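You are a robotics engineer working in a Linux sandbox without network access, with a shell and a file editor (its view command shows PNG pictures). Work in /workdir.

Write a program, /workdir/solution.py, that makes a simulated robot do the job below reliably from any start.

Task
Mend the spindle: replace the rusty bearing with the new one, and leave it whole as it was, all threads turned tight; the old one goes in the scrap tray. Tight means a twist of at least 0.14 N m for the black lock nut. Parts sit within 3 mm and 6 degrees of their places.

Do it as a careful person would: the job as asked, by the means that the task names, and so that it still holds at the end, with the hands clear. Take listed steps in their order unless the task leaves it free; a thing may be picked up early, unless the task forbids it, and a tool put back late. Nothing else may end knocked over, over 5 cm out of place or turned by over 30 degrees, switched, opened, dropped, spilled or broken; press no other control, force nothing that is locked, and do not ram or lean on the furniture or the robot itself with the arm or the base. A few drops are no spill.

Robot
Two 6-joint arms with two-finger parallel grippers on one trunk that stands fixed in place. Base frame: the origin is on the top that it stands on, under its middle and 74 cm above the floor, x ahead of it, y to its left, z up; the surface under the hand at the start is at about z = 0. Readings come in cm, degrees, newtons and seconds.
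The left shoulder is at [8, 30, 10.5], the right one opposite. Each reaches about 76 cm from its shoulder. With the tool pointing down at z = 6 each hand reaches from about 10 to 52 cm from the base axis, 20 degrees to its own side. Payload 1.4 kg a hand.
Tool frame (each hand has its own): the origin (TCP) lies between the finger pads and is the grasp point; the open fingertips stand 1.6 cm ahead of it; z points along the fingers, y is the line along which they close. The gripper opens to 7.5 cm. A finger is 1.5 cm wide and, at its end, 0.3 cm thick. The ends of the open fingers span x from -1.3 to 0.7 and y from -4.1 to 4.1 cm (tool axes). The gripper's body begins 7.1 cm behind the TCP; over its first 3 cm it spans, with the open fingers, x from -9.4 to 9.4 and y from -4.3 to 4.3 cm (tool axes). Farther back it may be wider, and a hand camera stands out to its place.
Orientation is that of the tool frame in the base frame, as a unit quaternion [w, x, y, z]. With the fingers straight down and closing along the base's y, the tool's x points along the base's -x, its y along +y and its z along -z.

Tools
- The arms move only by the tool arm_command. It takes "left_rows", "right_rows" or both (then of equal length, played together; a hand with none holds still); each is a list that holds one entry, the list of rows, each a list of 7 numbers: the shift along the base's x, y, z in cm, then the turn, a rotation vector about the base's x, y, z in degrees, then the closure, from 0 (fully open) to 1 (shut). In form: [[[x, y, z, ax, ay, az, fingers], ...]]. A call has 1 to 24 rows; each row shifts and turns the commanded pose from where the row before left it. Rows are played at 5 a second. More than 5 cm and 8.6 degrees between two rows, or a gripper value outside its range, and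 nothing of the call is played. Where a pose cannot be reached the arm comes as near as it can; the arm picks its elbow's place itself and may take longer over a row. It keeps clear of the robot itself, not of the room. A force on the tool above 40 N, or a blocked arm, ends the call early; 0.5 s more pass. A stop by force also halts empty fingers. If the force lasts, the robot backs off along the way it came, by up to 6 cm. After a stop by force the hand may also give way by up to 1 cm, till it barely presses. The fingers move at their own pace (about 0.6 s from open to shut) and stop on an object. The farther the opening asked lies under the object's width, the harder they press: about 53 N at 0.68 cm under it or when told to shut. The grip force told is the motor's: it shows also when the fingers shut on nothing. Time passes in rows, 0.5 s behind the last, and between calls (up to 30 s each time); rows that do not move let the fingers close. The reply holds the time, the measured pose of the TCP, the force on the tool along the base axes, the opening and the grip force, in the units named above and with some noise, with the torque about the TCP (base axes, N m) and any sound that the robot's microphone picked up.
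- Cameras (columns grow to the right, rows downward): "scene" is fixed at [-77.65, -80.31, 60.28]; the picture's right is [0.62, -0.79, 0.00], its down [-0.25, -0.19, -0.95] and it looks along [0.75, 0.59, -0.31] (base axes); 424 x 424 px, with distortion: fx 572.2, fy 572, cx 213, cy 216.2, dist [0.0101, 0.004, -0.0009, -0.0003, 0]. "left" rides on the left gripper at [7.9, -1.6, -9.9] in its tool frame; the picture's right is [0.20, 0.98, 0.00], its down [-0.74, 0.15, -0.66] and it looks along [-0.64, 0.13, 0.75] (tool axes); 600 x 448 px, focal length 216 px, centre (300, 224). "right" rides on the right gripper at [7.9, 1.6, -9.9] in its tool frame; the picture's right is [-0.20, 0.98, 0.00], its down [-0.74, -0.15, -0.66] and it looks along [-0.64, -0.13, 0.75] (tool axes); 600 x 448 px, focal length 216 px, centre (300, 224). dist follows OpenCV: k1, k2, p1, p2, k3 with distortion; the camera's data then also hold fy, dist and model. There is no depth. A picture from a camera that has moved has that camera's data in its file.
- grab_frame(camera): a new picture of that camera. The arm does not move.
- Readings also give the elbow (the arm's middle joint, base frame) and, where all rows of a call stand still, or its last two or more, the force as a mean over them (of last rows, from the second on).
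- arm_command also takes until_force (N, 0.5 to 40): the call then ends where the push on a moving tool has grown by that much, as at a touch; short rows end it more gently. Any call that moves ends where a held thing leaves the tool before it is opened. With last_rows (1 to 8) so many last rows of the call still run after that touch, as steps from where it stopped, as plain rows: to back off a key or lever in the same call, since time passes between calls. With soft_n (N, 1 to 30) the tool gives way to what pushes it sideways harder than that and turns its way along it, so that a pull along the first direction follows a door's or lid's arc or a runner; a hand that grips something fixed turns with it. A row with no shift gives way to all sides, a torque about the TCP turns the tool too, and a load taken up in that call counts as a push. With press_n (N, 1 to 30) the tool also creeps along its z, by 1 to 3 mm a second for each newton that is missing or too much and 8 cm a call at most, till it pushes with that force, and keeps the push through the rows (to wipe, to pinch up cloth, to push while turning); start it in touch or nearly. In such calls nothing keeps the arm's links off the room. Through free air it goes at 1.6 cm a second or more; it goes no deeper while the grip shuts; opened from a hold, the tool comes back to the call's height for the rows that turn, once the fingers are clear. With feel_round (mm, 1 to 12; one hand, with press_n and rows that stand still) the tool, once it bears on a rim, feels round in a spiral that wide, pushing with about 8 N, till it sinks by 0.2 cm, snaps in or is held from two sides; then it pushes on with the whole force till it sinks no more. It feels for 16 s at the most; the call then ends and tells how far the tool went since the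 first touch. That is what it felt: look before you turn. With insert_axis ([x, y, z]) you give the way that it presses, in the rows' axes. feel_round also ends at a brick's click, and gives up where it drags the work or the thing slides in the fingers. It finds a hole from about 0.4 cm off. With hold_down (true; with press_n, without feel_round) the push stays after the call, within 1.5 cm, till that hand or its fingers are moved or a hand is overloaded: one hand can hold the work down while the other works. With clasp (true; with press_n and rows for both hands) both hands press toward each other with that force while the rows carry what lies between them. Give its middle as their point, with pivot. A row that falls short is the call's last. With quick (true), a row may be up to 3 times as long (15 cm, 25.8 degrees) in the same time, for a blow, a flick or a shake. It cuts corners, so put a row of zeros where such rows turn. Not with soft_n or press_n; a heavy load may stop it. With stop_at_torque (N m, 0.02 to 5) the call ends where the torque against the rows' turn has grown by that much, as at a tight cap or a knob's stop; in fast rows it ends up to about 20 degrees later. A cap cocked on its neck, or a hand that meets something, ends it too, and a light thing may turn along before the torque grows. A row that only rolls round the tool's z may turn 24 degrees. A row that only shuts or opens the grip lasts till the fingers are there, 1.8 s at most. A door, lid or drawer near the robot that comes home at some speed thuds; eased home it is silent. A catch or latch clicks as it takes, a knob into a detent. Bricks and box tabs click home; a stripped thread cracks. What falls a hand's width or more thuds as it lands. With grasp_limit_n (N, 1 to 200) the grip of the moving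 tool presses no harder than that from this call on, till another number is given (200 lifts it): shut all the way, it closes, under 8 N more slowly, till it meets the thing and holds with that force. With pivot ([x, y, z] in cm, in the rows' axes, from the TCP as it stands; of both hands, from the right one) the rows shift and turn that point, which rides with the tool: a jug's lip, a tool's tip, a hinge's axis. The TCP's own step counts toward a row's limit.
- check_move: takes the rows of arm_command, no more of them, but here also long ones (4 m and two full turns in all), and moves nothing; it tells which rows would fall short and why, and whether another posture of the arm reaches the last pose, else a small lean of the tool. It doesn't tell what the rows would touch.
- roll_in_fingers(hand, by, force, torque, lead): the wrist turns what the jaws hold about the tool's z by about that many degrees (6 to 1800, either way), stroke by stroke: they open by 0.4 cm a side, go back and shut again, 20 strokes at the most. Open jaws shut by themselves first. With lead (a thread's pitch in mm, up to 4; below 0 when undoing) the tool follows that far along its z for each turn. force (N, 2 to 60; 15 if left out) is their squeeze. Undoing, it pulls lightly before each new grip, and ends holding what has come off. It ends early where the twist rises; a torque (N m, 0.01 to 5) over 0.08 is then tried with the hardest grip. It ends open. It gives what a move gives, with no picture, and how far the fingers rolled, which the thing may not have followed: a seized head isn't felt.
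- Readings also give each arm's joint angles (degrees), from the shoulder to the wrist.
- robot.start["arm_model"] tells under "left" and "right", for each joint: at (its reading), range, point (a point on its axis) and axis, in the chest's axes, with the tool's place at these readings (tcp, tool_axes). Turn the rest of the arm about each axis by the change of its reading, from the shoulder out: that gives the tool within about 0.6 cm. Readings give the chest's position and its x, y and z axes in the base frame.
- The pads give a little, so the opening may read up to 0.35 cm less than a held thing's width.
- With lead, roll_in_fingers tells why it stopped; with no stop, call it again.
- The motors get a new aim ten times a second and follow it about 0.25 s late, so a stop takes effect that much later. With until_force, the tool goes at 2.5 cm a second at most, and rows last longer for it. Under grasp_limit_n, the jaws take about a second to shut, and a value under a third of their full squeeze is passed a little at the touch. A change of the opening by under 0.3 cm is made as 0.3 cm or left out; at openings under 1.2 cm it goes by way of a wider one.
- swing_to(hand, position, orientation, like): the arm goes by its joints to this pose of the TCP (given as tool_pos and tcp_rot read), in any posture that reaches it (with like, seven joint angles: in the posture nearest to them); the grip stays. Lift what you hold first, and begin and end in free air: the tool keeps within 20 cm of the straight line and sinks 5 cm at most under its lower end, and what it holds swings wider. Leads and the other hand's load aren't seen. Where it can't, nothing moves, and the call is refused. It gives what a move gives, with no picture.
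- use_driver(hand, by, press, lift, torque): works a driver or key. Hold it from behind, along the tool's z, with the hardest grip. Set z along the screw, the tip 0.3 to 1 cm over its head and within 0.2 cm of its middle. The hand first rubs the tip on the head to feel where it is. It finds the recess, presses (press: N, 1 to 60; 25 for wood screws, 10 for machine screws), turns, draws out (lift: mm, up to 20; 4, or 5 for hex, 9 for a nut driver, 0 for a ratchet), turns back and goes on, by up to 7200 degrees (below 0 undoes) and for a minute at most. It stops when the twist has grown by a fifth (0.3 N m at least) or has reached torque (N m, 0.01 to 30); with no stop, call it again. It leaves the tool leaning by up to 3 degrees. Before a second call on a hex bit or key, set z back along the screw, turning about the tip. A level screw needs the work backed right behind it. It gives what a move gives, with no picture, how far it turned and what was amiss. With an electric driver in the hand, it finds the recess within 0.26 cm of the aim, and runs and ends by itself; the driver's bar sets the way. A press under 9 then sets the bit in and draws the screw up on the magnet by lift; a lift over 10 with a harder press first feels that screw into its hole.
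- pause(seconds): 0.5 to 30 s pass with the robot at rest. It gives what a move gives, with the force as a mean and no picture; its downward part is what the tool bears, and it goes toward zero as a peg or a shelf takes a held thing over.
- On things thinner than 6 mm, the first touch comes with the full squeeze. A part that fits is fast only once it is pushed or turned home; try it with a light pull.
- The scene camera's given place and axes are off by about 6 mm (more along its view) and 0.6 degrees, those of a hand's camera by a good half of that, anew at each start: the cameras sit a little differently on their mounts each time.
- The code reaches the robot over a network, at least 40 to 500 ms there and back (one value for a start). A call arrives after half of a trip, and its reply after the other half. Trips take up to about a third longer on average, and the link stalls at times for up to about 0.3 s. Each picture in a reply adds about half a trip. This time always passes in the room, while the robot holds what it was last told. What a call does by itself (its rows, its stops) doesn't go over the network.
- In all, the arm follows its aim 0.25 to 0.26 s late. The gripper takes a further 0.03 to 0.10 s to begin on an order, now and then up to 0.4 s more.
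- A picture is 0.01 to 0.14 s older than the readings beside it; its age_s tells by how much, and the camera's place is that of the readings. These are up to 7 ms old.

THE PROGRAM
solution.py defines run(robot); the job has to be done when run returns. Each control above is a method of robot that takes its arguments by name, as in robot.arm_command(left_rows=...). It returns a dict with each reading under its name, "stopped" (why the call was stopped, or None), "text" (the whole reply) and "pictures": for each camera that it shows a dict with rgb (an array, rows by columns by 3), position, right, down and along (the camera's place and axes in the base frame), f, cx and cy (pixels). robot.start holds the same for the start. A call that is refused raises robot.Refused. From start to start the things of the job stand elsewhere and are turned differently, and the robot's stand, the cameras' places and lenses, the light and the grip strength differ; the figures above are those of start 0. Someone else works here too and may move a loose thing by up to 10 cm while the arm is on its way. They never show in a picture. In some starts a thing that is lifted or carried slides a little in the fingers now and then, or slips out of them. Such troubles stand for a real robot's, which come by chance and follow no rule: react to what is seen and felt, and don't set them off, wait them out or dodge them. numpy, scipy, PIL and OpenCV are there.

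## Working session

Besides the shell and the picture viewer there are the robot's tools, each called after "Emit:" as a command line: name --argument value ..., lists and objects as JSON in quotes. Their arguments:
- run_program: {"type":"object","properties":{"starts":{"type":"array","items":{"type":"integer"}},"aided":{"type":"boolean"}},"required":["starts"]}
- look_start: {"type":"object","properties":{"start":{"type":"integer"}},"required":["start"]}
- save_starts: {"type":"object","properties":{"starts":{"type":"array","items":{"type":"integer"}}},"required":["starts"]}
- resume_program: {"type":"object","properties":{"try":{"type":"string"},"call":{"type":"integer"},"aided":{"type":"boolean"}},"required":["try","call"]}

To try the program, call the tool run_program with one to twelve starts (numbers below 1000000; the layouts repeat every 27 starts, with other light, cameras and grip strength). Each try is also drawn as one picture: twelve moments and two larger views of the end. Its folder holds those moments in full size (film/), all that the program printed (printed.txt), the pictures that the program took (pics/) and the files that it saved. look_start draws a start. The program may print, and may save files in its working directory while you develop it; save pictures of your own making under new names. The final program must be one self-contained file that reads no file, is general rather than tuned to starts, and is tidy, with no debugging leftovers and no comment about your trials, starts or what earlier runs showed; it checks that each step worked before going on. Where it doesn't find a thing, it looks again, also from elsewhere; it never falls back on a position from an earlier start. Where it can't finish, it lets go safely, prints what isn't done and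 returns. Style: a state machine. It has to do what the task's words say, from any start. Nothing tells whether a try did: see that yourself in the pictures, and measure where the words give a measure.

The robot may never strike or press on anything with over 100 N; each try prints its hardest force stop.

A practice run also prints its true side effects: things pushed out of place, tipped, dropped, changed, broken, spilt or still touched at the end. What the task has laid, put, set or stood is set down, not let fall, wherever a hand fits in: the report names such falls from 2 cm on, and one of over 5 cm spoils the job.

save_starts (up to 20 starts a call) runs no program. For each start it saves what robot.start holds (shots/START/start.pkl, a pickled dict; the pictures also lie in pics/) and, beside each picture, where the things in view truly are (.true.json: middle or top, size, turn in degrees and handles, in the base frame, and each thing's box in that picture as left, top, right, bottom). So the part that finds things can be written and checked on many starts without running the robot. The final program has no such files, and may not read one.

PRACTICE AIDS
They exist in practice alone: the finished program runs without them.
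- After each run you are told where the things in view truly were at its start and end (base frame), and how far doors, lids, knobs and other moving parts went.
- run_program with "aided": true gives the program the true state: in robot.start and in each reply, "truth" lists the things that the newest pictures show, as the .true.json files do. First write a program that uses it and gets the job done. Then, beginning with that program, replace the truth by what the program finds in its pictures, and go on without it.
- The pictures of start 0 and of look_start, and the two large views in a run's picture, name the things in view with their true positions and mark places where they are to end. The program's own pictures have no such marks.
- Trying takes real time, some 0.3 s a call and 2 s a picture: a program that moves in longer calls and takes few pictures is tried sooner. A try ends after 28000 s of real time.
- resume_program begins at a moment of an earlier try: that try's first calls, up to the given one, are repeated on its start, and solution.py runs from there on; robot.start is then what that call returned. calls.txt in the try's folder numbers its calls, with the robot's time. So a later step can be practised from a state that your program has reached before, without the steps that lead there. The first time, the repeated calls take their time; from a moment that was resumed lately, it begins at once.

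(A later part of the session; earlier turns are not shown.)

View /tmp/m.png

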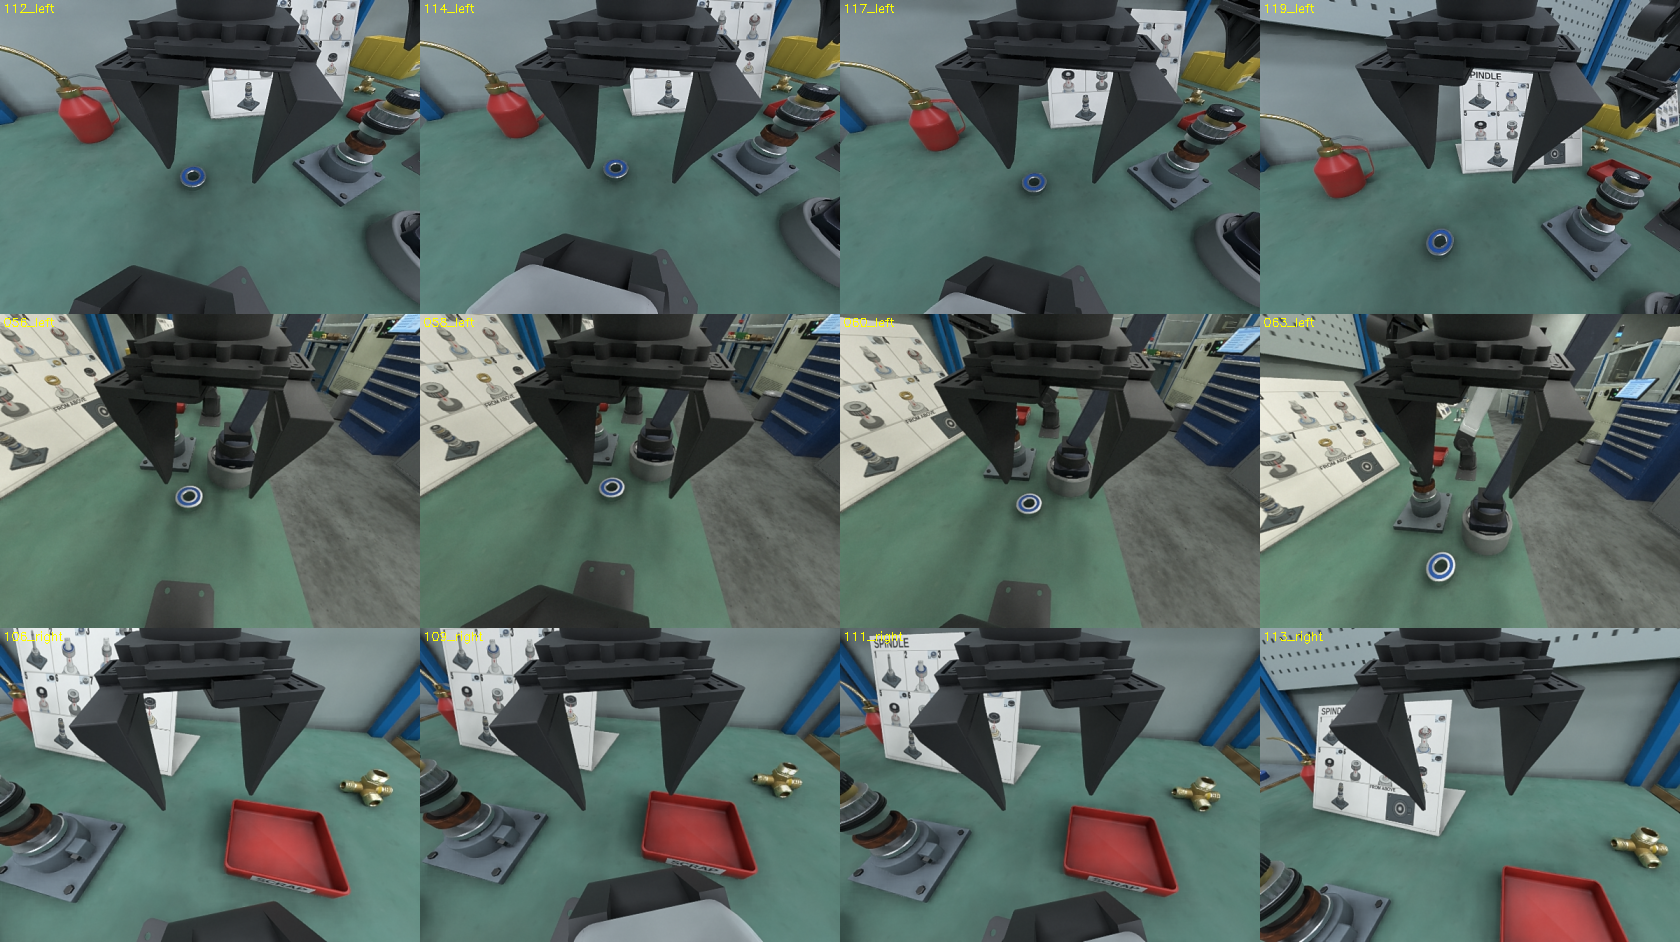

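```bash
cd /workdir; ls; ls src dev runs; wc -l src/*.py dev/*.py; cat src/a_geometry.py src/b_shapes.py
```

```text
__pycache__
dev
log.pkl
mk.sh
pics
runs
shots
solution.py
src
start0
tab.py
dev:
base.py
cal1.pkl
cal8.pkl
dry.py
e1.py
e2.py
e3.py
e4.py
e5.py
e6.py
e7.py
e8.py
e9.py
f1.py
f2.py
f3.py
fit0.py
g.pkl
g1.py
init.pkl
j1.py
j2.py
k1.py
lg.py
load.py
m1.py
m2.py
mont.py
mounts.pkl
o1.py
p1.py
r1.py
v1.py
v2.py
vis.py
xp.py

runs:
002_start1
004_start0
005_start0
006_start0
007_start1
007_start11
007_start15
007_start4
007_start5
007_start8
008_start0
009_start0
010_start0
011_start0
011_start1
011_start2
011_start3
011_start5
011_start6
012_start0
012_start12
012_start18
012_start7
013_start0
013_start18
013_start4
014_start0
014_start1
014_start2

src:
a_geometry.py
b_shapes.py
c_vision.py
d_arm.py
  113 src/a_geometry.py
  135 src/b_shapes.py
  118 src/c_vision.py
  204 src/d_arm.py
   76 dev/base.py
   10 dev/dry.py
   23 dev/e1.py
   23 dev/e2.py
   38 dev/e3.py
    9 dev/e4.py
   21 dev/e5.py
   62 dev/e6.py
  122 dev/e7.py
   28 dev/e8.py
   24 dev/e9.py
   28 dev/f1.py
   16 dev/f2.py
   37 dev/f3.py
  114 dev/fit0.py
   53 dev/g1.py
    9 dev/j1.py
   25 dev/j2.py
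   21 dev/k1.py
    2 dev/lg.py
   16 dev/load.py
   19 dev/m1.py
   10 dev/m2.py
   16 dev/mont.py
   12 dev/o1.py
   32 dev/p1.py
   14 dev/r1.py
    7 dev/v1.py
   12 dev/v2.py
   16 dev/vis.py
   67 dev/xp.py
 1532 total
"""Mend the spindle: strip it, scrap the rusty bearing, fit the new one and build it up again.

Lengths are in cm and angles in degrees. The arms' readings are not exact, so each hand camera is
located against the spindle, which calibrates that arm; parts are found by fitting their edges.
"""
from collections import namedtuple

import cv2
import numpy as np
from scipy.spatial import ConvexHull
from scipy.spatial.transform import Rotation

UP = np.array([0., 0., 1.])


# ---------------------------------------------------------------------------------- geometry

def turn(vector):
    """Rotation matrix of a rotation vector in degrees."""
    return cv2.Rodrigues(np.radians(np.asarray(vector, float)))[0]


def turn_vector(matrix):
    return np.degrees(Rotation.from_matrix(matrix).as_rotvec())


def unit(v):
    return v / (np.linalg.norm(v, axis=-1, keepdims=True) + 1e-12)


def bearing_of(v):
    return np.degrees(np.arctan2(v[1], v[0]))


def pointing_down(yaw, pitch):
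    """Tool axes with the fingers down, leaning by pitch toward the direction yaw."""
    return turn([0, 0, yaw]) @ turn([0, -pitch, 0]) @ np.diag([-1., 1., -1.])


class Pose:
    """A frame: its origin p and its axes, the columns of R."""

    def __init__(self, p=(0, 0, 0), R=None):
        self.p = np.array(p, float)
        self.R = np.eye(3) if R is None else R

    def __matmul__(self, other):
        return Pose(self.apply(other.p), self.R @ other.R)

    def apply(self, points):
        return np.asarray(points, float) @ self.R.T + self.p

    def inverse(self):
        return Pose(-self.R.T @ self.p, self.R.T)

    def shifted(self, shift):
        return Pose(self.p + shift, self.R)

    def plus(self, step):
        """Shifted by step[:3] and turned about its own origin by step[3:], in the outer axes."""
        return Pose(self.p + step[:3], turn(step[3:]) @ self.R)

    def minus(self, other):
        return np.r_[self.p - other.p, turn_vector(self.R @ other.R.T)]


def jacobian(function, x, step=1e-3):
    base = function(x)
    return np.array([(function(x + step * e) - base) / step for e in np.eye(len(x))]).T


class Chain:
    """Forward and inverse kinematics of one arm."""

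    def __init__(self, start, hand):
        model = start["arm_model"][hand]
        chest = Pose(start["chest position"], np.array(start["chest axes"], float).T)
        used = np.linalg.norm(model["axis"], axis=1) > 0.5
        self.home = np.array(model["at"], float)[used]
        self.limits = np.array(model["range"], float)[used]
        self.points = chest.apply(np.array(model["point"])[used])
        self.axes = unit(np.array(model["axis"])[used]) @ chest.R.T
        axes = Rotation.from_matrix(np.array(model["tool_axes"]).T).as_matrix()
        self.tool = chest @ Pose(model["tcp"], axes)
        self.base = self.points[0] * [1, 1, 0]

    def links(self, q):
        """The tool's pose, and a point on and the axis of each joint."""
        R, t, points, axes = np.eye(3), np.zeros(3), [], []
        for axis, point, angle in zip(self.axes, self.points, q - self.home):
            points.append(R @ point + t)
            axes.append(R @ axis)
            step = turn(axis * angle)
            t, R = t + R @ (point - step @ point), R @ step
        return Pose(t, R) @ self.tool, np.array(points), np.array(axes)

    def forward(self, q):
        return self.links(q)[0]

    def inverse(self, goal, q):
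        """Joint angles for a pose, searched from q, or None."""
        for _ in range(50):
            pose, points, axes = self.links(q)
            error = goal.minus(pose) * [1, 1, 1, .3, .3, .3]
            if np.linalg.norm(error) < 1e-3:
                return q
            J = np.vstack([np.radians(np.cross(axes, pose.p - points).T), .3 * axes.T])
            step = J.T @ np.linalg.solve(J @ J.T + 1e-4 * np.eye(6), error)
            q = q + step * min(1, 20 / np.abs(step).max())
        return None

    def margin(self, q):
        return np.minimum(q - self.limits[:, 0], self.limits[:, 1] - q).min()


# ------------------------------------------------------------------------------------ shapes

# seat: height of its underside on the spindle. band: the radii between which its top face has its colour.
Part = namedtuple("Part", "name radius height seat bore colour band")
RUSTY = Part("rusty bearing", 2.35, 1.4, 7.2, 1.02, "rust", (1.42, 1.98))
NEW = Part("new bearing", 2.35, 1.4, 7.2, 1.02, "blue", (1.42, 1.98))
SLEEVE = Part("spacer sleeve", 1.5, 1.4, 8.6, 1.04, "grey", (1.1, 1.45))
RED = Part("red bearing", 2.1, 1.2, 10.0, 1.02, "red", (1.42, 1.73))
FLINGER = Part("flinger ring", 2.5, 0.9, 11.2, 1.04, "black", (1.1, 2.45))
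PULLEY = Part("toothed pulley", 2.3, 1.6, 12.1, 1.04, "grey", (1.1, 2.25))
COLLAR = Part("thrust collar", 1.6, 0.8, 13.7, 1.04, "brass", (1.1, 1.55))
NUT = Part("lock nut", 1.88, 1.2, 14.6, 0.84, "black", (0.9, 1.8))
UPPER_PARTS = [SLEEVE, RED, FLINGER, PULLEY, COLLAR, NUT]
SHAFT_STEP, SHAFT_TOP = 14.4, 16.0
PLATE = np.array([5.2, 6.24, 1.07])

# Corners of one finger in the tool frame, y counted outward from its pad.
FINGER = dict(far_tip=(-.64, -.04, 1.41), tip=(.52, 0, 1.56), outer_tip=(.54, .26, 1.61), knee=(.54, .74, -1.13),
              shoulder=(.54, 2.32, -4.91), far_root=(-4.95, .2, -3.23))


def slab(p, d, low, high):
    """Where the lines p + t d lie between low and high."""
    d = np.where(np.abs(d) < 1e-9, 1e-9, d)
    a, b = (low - p) / d, (high - p) / d
    return np.minimum(a, b), np.maximum(a, b)


def circle_edge(x, y, z, radius, count):
    a = np.linspace(0, 2 * np.pi, count, endpoint=False)
    return (np.c_[x + radius * np.cos(a), y + radius * np.sin(a), 0 * a + z],
            np.c_[-np.sin(a), np.cos(a), 0 * a])


def line_edge(a, b, count, inset=0.1):
    a, b = np.array(a, float), np.array(b, float)
    return a + np.linspace(inset, 1 - inset, count)[:, None] * (b - a), np.tile(unit(b - a), (count, 1))


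def joined(edges):
    return np.vstack([e[0] for e in edges]), np.vstack([e[1] for e in edges])


class Solid:
    """Upright cylinders (x, y, radius, foot, top), perhaps on a plate, with circles on top faces."""

    def __init__(self, cylinders, plate=None, circles=()):
        self.cylinders, self.plate, self.circles = cylinders, plate, circles

    def edges(self, eye):
        """Points on the edges that can be seen from eye, and the edges' directions."""
        edges = [circle_edge(0, 0, z, radius, int(12 + 16 * radius)) for radius, z in self.circles]
        for x, y, radius, foot, top in self.cylinders:
            edges += [circle_edge(x, y, z, radius, int(6 + 20 * radius)) for z in (foot, top)]
            toward = np.arctan2(eye[1] - y, eye[0] - x)
            aside = np.arccos(min(1, radius / np.hypot(eye[0] - x, eye[1] - y)))
            for a in (toward - aside, toward + aside):
                u, v = x + radius * np.cos(a), y + radius * np.sin(a)
                edges.append(line_edge([u, v, foot], [u, v, top], int(1 + 2.5 * (top - foot)), 0.2))
        if self.plate is not None:
            corners = self.plate * np.array([[1, 1, 1], [-1, 1, 1], [-1, -1, 1], [1, -1, 1]])
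            for a, b in zip(corners, np.roll(corners, 1, 0)):
                edges += [line_edge(a, b, 30, .04), line_edge(a * [1, 1, 0], b * [1, 1, 0], 30, .04),
                          line_edge(a, a * [1, 1, 0], 3, .25)]
        points, directions = joined(edges)
        seen = ~self.blocks(points, eye)
        return points[seen], directions[seen]

    def blocks(self, points, eye, skin=0.03):
        """Which of the sight lines from eye to the points pass through the solid."""
        d, blocked = eye - points, np.zeros(len(points), bool)
        for x, y, radius, foot, top in self.cylinders:
            low, high = slab(points[:, 2], d[:, 2], foot + skin, top - skin)
            q = points[:, :2] - [x, y]
            a, b = (d[:, :2] ** 2).sum(1) + 1e-9, (q * d[:, :2]).sum(1)
            square = b * b - a * ((q ** 2).sum(1) - (radius - skin) ** 2)
            root = np.sqrt(np.maximum(square, 0))
            blocked |= (square > 0) & (np.maximum(low, (-b - root) / a).clip(0)
                                       < np.minimum(high, (root - b) / a).clip(None, 1))
        if self.plate is not None:
            low, high = slab(points, d, self.plate * [-1, -1, 0] + skin, self.plate - skin)
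            blocked |= low.max(1).clip(0) < high.min(1).clip(None, 1)
        return blocked


def spindle_solid(stack):
    cylinders = [(0, 0, 3.4, PLATE[2], 4.23), (0, 0, 2.5, 4.87, 5.76), (0, 0, 1.3, 5.76, 7.2)]
    cylinders += [(x, y, .45, PLATE[2], 1.47) for x in (-4.26, 4.26) for y in (-5.26, 5.26)]
    cylinders += [(0, 0, part.radius, part.seat, part.seat + part.height) for part in stack]
    level = stack[-1].seat + stack[-1].height if stack else 7.2
    if level < SHAFT_STEP:
        cylinders.append((0, 0, 1.0, level, SHAFT_STEP))
    if level > 15:
        return Solid(cylinders, PLATE, [(NUT.bore, level + .01)])
    return Solid(cylinders + [(0, 0, 0.8, max(level, SHAFT_STEP), SHAFT_TOP)], PLATE)


def part_solid(part):
    """A part about its own middle."""
    half = part.height / 2
    seal = [(radius, half) for radius in part.band] if part.band[0] > part.bore + .2 else []
    return Solid([(0, 0, part.radius - .02, .03 - half, half - .03)], circles=[(part.bore, half - .02)] + seal)


class Fingers:
    """The two fingers at some opening, and the gripper's body, in the tool frame."""

    OUTLINE = [("far_tip", "far_root", 14), ("far_tip", "tip", 3), ("tip", "outer_tip", 2),
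               ("outer_tip", "knee", 7), ("knee", "shoulder", 14)]
    HULLS = [ConvexHull([(x, y, z) for x, y, z in points] + [(x, 0, z) for x, y, z in points]).equations
             for points in ([(-.6, .3, 1.55), (.8, .4, 1.65), (.8, .85, -1.2), (-3.1, .85, -1.2)],
                            [(.8, .85, -1.2), (-3.1, .85, -1.2), (.9, 2.6, -5.), (2.6, 4., -7.), (-8., 4., -7.)])]
    BODY_Z = -6.3

    def __init__(self, width):
        self.half = width / 2

    def edges(self, eye):
        place = lambda name, side: np.add(FINGER[name], [0, self.half, 0]) * [1, side, 1]
        return joined([line_edge(place(a, side), place(b, side), count, max(.12, .8 / count))
                       for side in (1, -1) for a, b, count in self.OUTLINE])

    def blocks(self, points, eye):
        at_body = eye + (points - eye) * ((self.BODY_Z - eye[2]) / np.maximum(points[:, 2:] - eye[2], 1e-3))
        blocked = at_body[:, 0] < 3.2
        for side in (1, -1):
            p, e = (v * [1, side, 1] - [0, self.half, 0] for v in (points, eye))
            for planes in self.HULLS:
                start, slope = p @ planes[:, :3].T + planes[:, 3], (e - p) @ planes[:, :3].T
                t = -start / np.where(np.abs(slope) < 1e-9, 1e-9, slope)
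                enter = np.where(slope < 0, t, 0).max(1).clip(0)
                blocked |= enter < np.where(slope >= 0, t, 1).min(1).clip(None, 1)
        return blocked
```

```bash
cd /workdir; cat src/c_vision.py src/d_arm.py
```

```text
# ------------------------------------------------------------------------------------ vision

class Picture:
    """A camera's picture with what the fits need of it. Points are given in the camera's frame."""

    def __init__(self, data):
        self.f, self.centre = data["f"], np.array([data["cx"], data["cy"]], float)
        rgb = np.ascontiguousarray(data["rgb"])
        if data.get("dist") is not None:
            lens = np.array([[self.f, 0, data["cx"]], [0, data.get("fy", self.f), data["cy"]], [0, 0, 1.]])
            ideal = np.array([[self.f, 0, data["cx"]], [0, self.f, data["cy"]], [0, 0, 1.]])
            rgb = cv2.undistort(rgb, lens, np.array(data["dist"], float), None, ideal)
        self.rgb = rgb.astype(np.float32)
        self.size = np.array(rgb.shape[1::-1])
        axes = np.array([data["right"], data["down"], data["along"]], float).T
        self.told_pose = Pose(data["position"], Rotation.from_matrix(axes).as_matrix())
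        smooth = cv2.GaussianBlur(self.rgb, (0, 0), 0.6)
        green = smooth[..., 1] - (smooth[..., 0] + smooth[..., 2]) / 2
        self.channels = np.dstack([0.58 * smooth, 1.5 * green]).astype(np.float32)
        self.bench = self.bench_likeness()

    def bench_likeness(self):
        """From 1 where the bench's green shows, lit or shaded, to 0 elsewhere."""
        smooth = cv2.GaussianBlur(self.rgb, (0, 0), 1.0) + 8
        chroma = np.log(smooth[..., 1:2] / smooth[..., [0, 2]])
        sample = chroma[::4, ::4].reshape(-1, 2)
        sample = sample[(sample[:, 0] > .18) & (sample[:, 1] > 0) & (sample[:, 1] < sample[:, 0] + .05)]
        if len(sample) < 100:
            return np.zeros(chroma.shape[:2], np.float32)
        green = np.median(sample, 0)
        distance = np.linalg.norm(chroma - green, axis=2) / np.linalg.norm(green)
        return np.clip((.75 - distance) / .5, 0, 1).astype(np.float32)

    def project(self, points):
        return self.f * points[..., :2] / np.maximum(points[..., 2:], 1e-3) + self.centre

    def rays(self, pixels):
        flat = (np.asarray(pixels, float) - self.centre) / self.f
        return np.concatenate([flat, np.ones_like(flat[..., :1])], -1)

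    def inside(self, pixels, border=3):
        return ((pixels > border) & (pixels < self.size - 1 - border)).all(-1)

    @staticmethod
    def sample(image, pixels):
        pixels = pixels.astype(np.float32)
        return cv2.remap(image, pixels[..., 0], pixels[..., 1], cv2.INTER_CUBIC, borderMode=cv2.BORDER_REPLICATE)

    def nearest_edges(self, pixels, normals, reach):
        """How far along each normal the likeliest colour edge lies, and how clear it is."""
        steps = np.arange(-max(2, 2.5 * reach) - .5, max(2, 2.5 * reach) + .51, .25)
        lines = pixels[:, None] + steps[None, :, None] * normals[:, None]
        along = (normals[:, ::-1] * [1, -1])[:, None]
        profile = sum(self.sample(self.channels, lines + k * along) for k in (-.8, 0, .8)) / 3
        slope, steps = np.linalg.norm(profile[:, 4:] - profile[:, :-4], axis=2), steps[2:-2]
        left, middle, right = slope[:, :-2], slope[:, 1:-1], slope[:, 2:]
        peaks = np.where((middle >= left) & (middle > right), middle, 0)
        best = np.arange(len(pixels)), (np.sqrt(peaks) * np.exp(-.5 * (steps[1:-1] / reach) ** 2)).argmax(1)
        bend = np.minimum(left[best] - 2 * middle[best] + right[best], -1e-6)
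        offset = steps[1:-1][best[1]] + .25 * np.clip(.5 * (left[best] - right[best]) / bend, -1, 1)
        return offset, np.where(peaks[best] > 3, np.minimum(peaks[best], 20) / 20, 0)

    def nearest_outline(self, pixels, normals, reach):
        """The same for the place where the bench begins, going outward along each normal."""
        steps = np.arange(-2 * reach - 3, 2 * reach + 3.1, .5)
        total = np.cumsum(self.sample(self.bench, pixels[:, None] + steps[None, :, None] * normals[:, None]), 1)
        rise, steps = (total[:, 12:] - 2 * total[:, 6:-6] + total[:, :-12]) / 6, steps[6:-6] + .25
        best = (rise * np.exp(-.25 * (steps / reach) ** 2)).argmax(1)
        return steps[best], np.clip(rise[np.arange(len(best)), best], 0, 1) ** 2


Fit = namedtuple("Fit", "x covariance support count")


def fit_edges(picture, solid, place, x, covariance, outline=(), edges=(), hidden=None, begin=None):
    """Adjusts x, of which the given value and covariance are the prior, till the solid matches the picture.

    place(x) is the solid's pose in the camera's frame; hidden(points) tells which points of that frame
    are covered. The outline against the bench is matched first, then all edges, each within the
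    listed reaches in pixels. The fit's support is the share of edge points that were found.
    """
    prior, firmness = np.array(x, float), np.linalg.inv(covariance)
    x = prior if begin is None else np.array(begin, float)
    support, count = 0., 0
    for is_outline, reach in [(True, r) for r in outline] + [(False, r) for r in edges]:
        pose = place(x)
        eye = pose.inverse().p
        points, directions = solid.edges(eye)
        across = unit(np.cross(directions, points - eye))
        usable = picture.inside(picture.project(pose.apply(points)))
        if hidden:
            usable &= ~hidden(pose.apply(points))
        if is_outline:
            plus, minus = (solid.blocks(eye + 4 * (points + side * across - eye), eye, 0) for side in (.15, -.15))
            across[plus] *= -1
            usable &= plus != minus
        points, directions, across = points[usable], directions[usable], across[usable]
        count = len(points)
        if count < 12:
            return Fit(prior, covariance, 0., count)
        pixels = picture.project(pose.apply(points))
        normals = unit(picture.project(pose.apply(points + .01 * directions)) - pixels)[:, ::-1] * [-1, 1]
        outward = ((picture.project(pose.apply(points + .01 * across)) - pixels) * normals).sum(1)
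        normals *= np.where(outward < 0, -1, 1)[:, None]
        offset, clarity = (picture.nearest_outline if is_outline else picture.nearest_edges)(pixels, normals, reach)
        targets = pixels + offset[:, None] * normals
        misses = lambda v: ((picture.project(place(v).apply(points)) - targets) * normals).sum(1)
        J, start, scale = jacobian(misses, x), misses(x), 0.4 * reach
        step = np.zeros(len(x))
        for _ in range(6):
            weight = clarity / (1 + ((start + J @ step) / scale) ** 2) / (2.5 * scale) ** 2
            total = J.T @ (J * weight[:, None]) + firmness
            step = -np.linalg.solve(total, J.T @ (weight * start) + firmness @ (x - prior))
        x = x + step
        support = np.mean((np.abs(start + J @ step) < (1.5 if is_outline else .6)) & (clarity > .1))
    return Fit(x, np.linalg.inv(total), support, count)


# -------------------------------------------------------------------------------------- arms

class Trouble(Exception):
    """A step did not go as planned."""


class Calibration:
    """Kalman filter over the spindle's place (x, y, yaw) and each arm's joint errors.

    Each arm has six lasting errors and six passing ones (play and sag) that fade as the joints move.
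    """

    LASTING = np.array([1.6, 1.0, 1.2, 2.2, 1.7, 2.2])
    PASSING = np.array([.2, .15, .2, .25, .25, .25])

    def __init__(self):
        self.x = np.zeros(27)
        self.P = np.diag(np.r_[5., 5., 10., np.tile(np.r_[self.LASTING, self.PASSING], 2)] ** 2)

    @staticmethod
    def first(hand):
        return 3 if hand == "left" else 15

    def joint_errors(self, hand, x=None):
        first = self.first(hand)
        return (self.x if x is None else x)[first:first + 12].reshape(2, 6).sum(0)

    def spindle(self, x=None):
        x = self.x if x is None else x
        return Pose([x[0], x[1], 0], turn([0, 0, x[2]]))

    def joints_moved(self, hand, change):
        index = self.first(hand) + 6 + np.arange(6)
        kept = np.exp(-np.abs(change) / np.array([1., 8., 8., 8., 1., 1.]) - .02)
        self.x[index] *= kept
        self.P[index] *= kept[:, None]
        self.P[:, index] *= kept
        self.P[index, index] += (1 - kept ** 2) * self.PASSING ** 2

    def absorb(self, J, prior, fit):
        """Takes over a fit of the quantities J x that began from zero with the covariance prior."""
        gain = self.P @ J.T @ np.linalg.inv(prior)
        self.x += gain @ fit.x
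        self.P -= gain @ (prior - fit.covariance) @ gain.T
        self.P = (self.P + self.P.T) / 2


class Arm:
    """One arm with its gripper and camera. Poses are true ones, as far as the calibration knows."""

    OPEN = 7.5
    TRAIL = np.array([.25, .52, .55, .63, .48, .43])     # how far the joints trail their commands

    def __init__(self, robot, hand, calibration):
        self.robot, self.hand, self.calibration = robot, hand, calibration
        self.chain = Chain(robot.start, hand)
        self.q = self.chain.home.copy()
        self.take_readings(robot.start)
        self.command = self.q.copy()
        self.closure = 1 - self.width / self.OPEN
        self.mount = self.chain.tool.inverse() @ Picture(robot.start["pictures"][hand]).told_pose

    def take_readings(self, reply):
        self.reply = reply
        w, x, y, z = reply[self.hand + "_tcp_rot"]
        read = Pose(reply[self.hand + "_tool_pos"], Rotation.from_quat([x, y, z, w]).as_matrix())
        joints = np.delete(np.array(reply[self.hand + "_joint angles"], float), 2)
        q = self.chain.inverse(read, joints)
        q = joints if q is None else q
        self.calibration.joints_moved(self.hand, q - self.q)
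        self.q = q
        self.width = reply[self.hand + "_gripper_width"]
        self.force = np.array(reply[self.hand + "_wrist_force"], float)

    def pose_at(self, q, x=None):
        return self.chain.forward(q + self.calibration.joint_errors(self.hand, x))

    @property
    def pose(self):
        return self.pose_at(self.q)

    @property
    def camera(self):
        return self.pose @ self.mount

    def joints_for(self, pose, near=None):
        """The joint readings at which the tool truly has this pose, or None."""
        errors = self.calibration.joint_errors(self.hand)
        if near is None:
            near = self.chain.home * [1, 0, 0, 0, 0, 0] + [0, 0, 100, 70, 90, 0]
            near[0] += bearing_of(turn([0, 0, -bearing_of(self.chain.tool.p - self.chain.base)])
                                  @ (pose.p - self.chain.base)) * self.chain.axes[0][2]
        q = self.chain.inverse(pose, near + errors)
        return None if q is None else q - errors

    def facing(self, point, pitch, swivel=0):
        """The tool at a point, leaning away from the arm's base, or swivelled from there."""
        return Pose(point, pointing_down(bearing_of(np.asarray(point) - self.chain.base) + swivel, pitch))

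    def play(self, path, rest=2, **options):
        """Sends the joint commands of a path, one row each. Tells whether all of it was played."""
        poses = [self.chain.forward(q) for q in [self.command] + list(path)]
        rows = [[*map(float, b.minus(a)), float(self.closure)] for a, b in zip(poses, poses[1:])]
        rows += [[0.] * 6 + [float(self.closure)]] * rest
        for first in range(0, len(rows), 24):
            self.take_readings(self.robot.arm_command(**{self.hand + "_rows": [rows[first:first + 24]]}, **options))
            if self.reply["stopped"] or "out of reach" in self.reply["text"]:
                self.command = self.q.copy()
                return False
        if len(path):
            self.command = path[-1]
        return True

    def joint_path(self, waypoints, pace=2.5):
        """Rows through joint waypoints, each at most pace cm and a few degrees long."""
        path, last = [], self.command
        for goal in waypoints:
            marks = [self.chain.forward(q) for q in np.linspace(last, goal, 7)]
            steps = np.array([b.minus(a) for a, b in zip(marks, marks[1:])])
            rows = 6 * max(np.linalg.norm(steps[:, :3], axis=1).max() / pace,
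                           np.linalg.norm(steps[:, 3:], axis=1).max() / min(7.5, 3 * pace))
            path += list(np.linspace(last, goal, int(rows) + 2)[1:])
            last = goal
        return path

    def line(self, goal):
        """Joint waypoints along the straight line from the tool to a pose."""
        start, waypoints, q = self.pose, [], self.q
        step = goal.minus(start)
        for share in np.linspace(0, 1, int(np.linalg.norm(step[:3]) / 1.5) + 2)[1:]:
            q = self.joints_for(start.plus(share * step), q)
            if q is None or self.chain.margin(q) < -3:
                raise Trouble("a pose is out of the %s arm's reach" % self.hand)
            waypoints.append(q)
        return waypoints

    def leading(self, waypoints):
        """The commands under which the joints, with their friction, pass through the waypoints."""
        commands, last, lead = [], self.q, np.clip(self.command - self.q, -self.TRAIL, self.TRAIL)
        for q in waypoints:
            lead = np.where(np.abs(q - last) > .1, np.sign(q - last) * self.TRAIL, lead)
            commands.append(self.within_limits(q + lead))
            last = q
        return commands

    def within_limits(self, q):
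        return np.clip(q, self.chain.limits[:, 0] + .1, self.chain.limits[:, 1] - .1)

    def follow(self, waypoints, pace=2.5, **options):
        return self.play(self.joint_path(self.leading(waypoints), pace), **options)

    def slide(self, goal, pace=1.5, **options):
        return self.follow(self.line(goal), pace, **options)

    def settle(self, goal, tolerance=0.06, tries=6):
        """Nudges the joints till the tool stands at the pose. Returns the distance left."""
        target = self.joints_for(goal, self.q)
        for _ in range(tries):
            miss = goal.minus(self.pose)
            if np.linalg.norm(miss[:3]) < tolerance and np.linalg.norm(miss[3:]) < 8 * tolerance:
                break
            error, lead = target - self.q, self.command - self.q
            way = np.sign(error)
            lead = way * np.maximum(way * lead, 0.6 * self.TRAIL)
            self.play([self.within_limits(np.where(np.abs(error) > .06, target + lead, self.command))], rest=1)
        return np.linalg.norm(goal.p - self.pose.p)

    def set_opening(self, width, **options):
        self.closure = float(np.clip(1 - width / self.OPEN, 0, 1))
        self.play([], rest=3, **options)

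    def look(self):
        return Picture(self.robot.grab_frame(camera=self.hand)["pictures"][self.hand])

    def covered(self, points):
        """Which points of the camera's frame the gripper hides."""
        return Fingers(self.width).blocks(self.mount.apply(points), self.mount.p)

    def calibrate_mount(self, picture):
        """Finds how the camera truly sits on the gripper from the fingers' outline."""
        fits = [fit_edges(picture, Fingers(self.width), lambda x: self.mount.plus(x).inverse(), np.zeros(6),
                          np.eye(6) * .35 ** 2, edges=(6, 4, 3, 2, 1.5, 1, 1), begin=[x, y, z, 0, 0, 0])
                for x, z in ((0, 0), (.5, -.5), (-.5, .5)) for y in (0, -.5, .5)]
        fit = max(fits, key=lambda f: f.support)
        if fit.support > 0.7:
            self.mount = self.mount.plus(fit.x)
        return fit

    def locate_spindle(self, picture, stack, hidden=None):
        """Fits the spindle in a picture and, if it matches, updates the calibration."""
        calibration = self.calibration
        seen_from = lambda x: calibration.spindle(x).inverse() @ self.pose_at(self.q, x) @ self.mount
        expected = seen_from(calibration.x)
        J = jacobian(lambda x: seen_from(x).minus(expected), calibration.x)
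        prior = J @ calibration.P @ J.T + np.diag([.02] * 3 + [.05] * 3) ** 2
        blur = np.sqrt(np.linalg.eigvalsh(prior[3:, 3:]).max())
        outline = (16, 12, 12, 8, 6, 4, 3, 2) if blur > 1 else (5, 3, 2)
        fit = fit_edges(picture, spindle_solid(stack), lambda x: expected.plus(x).inverse(), np.zeros(6), prior,
                        outline, (1.5, 1.2, 1, 1), hidden or self.covered)
        if fit.support > 0.5:
            calibration.absorb(J, prior, fit)
        return fit
```

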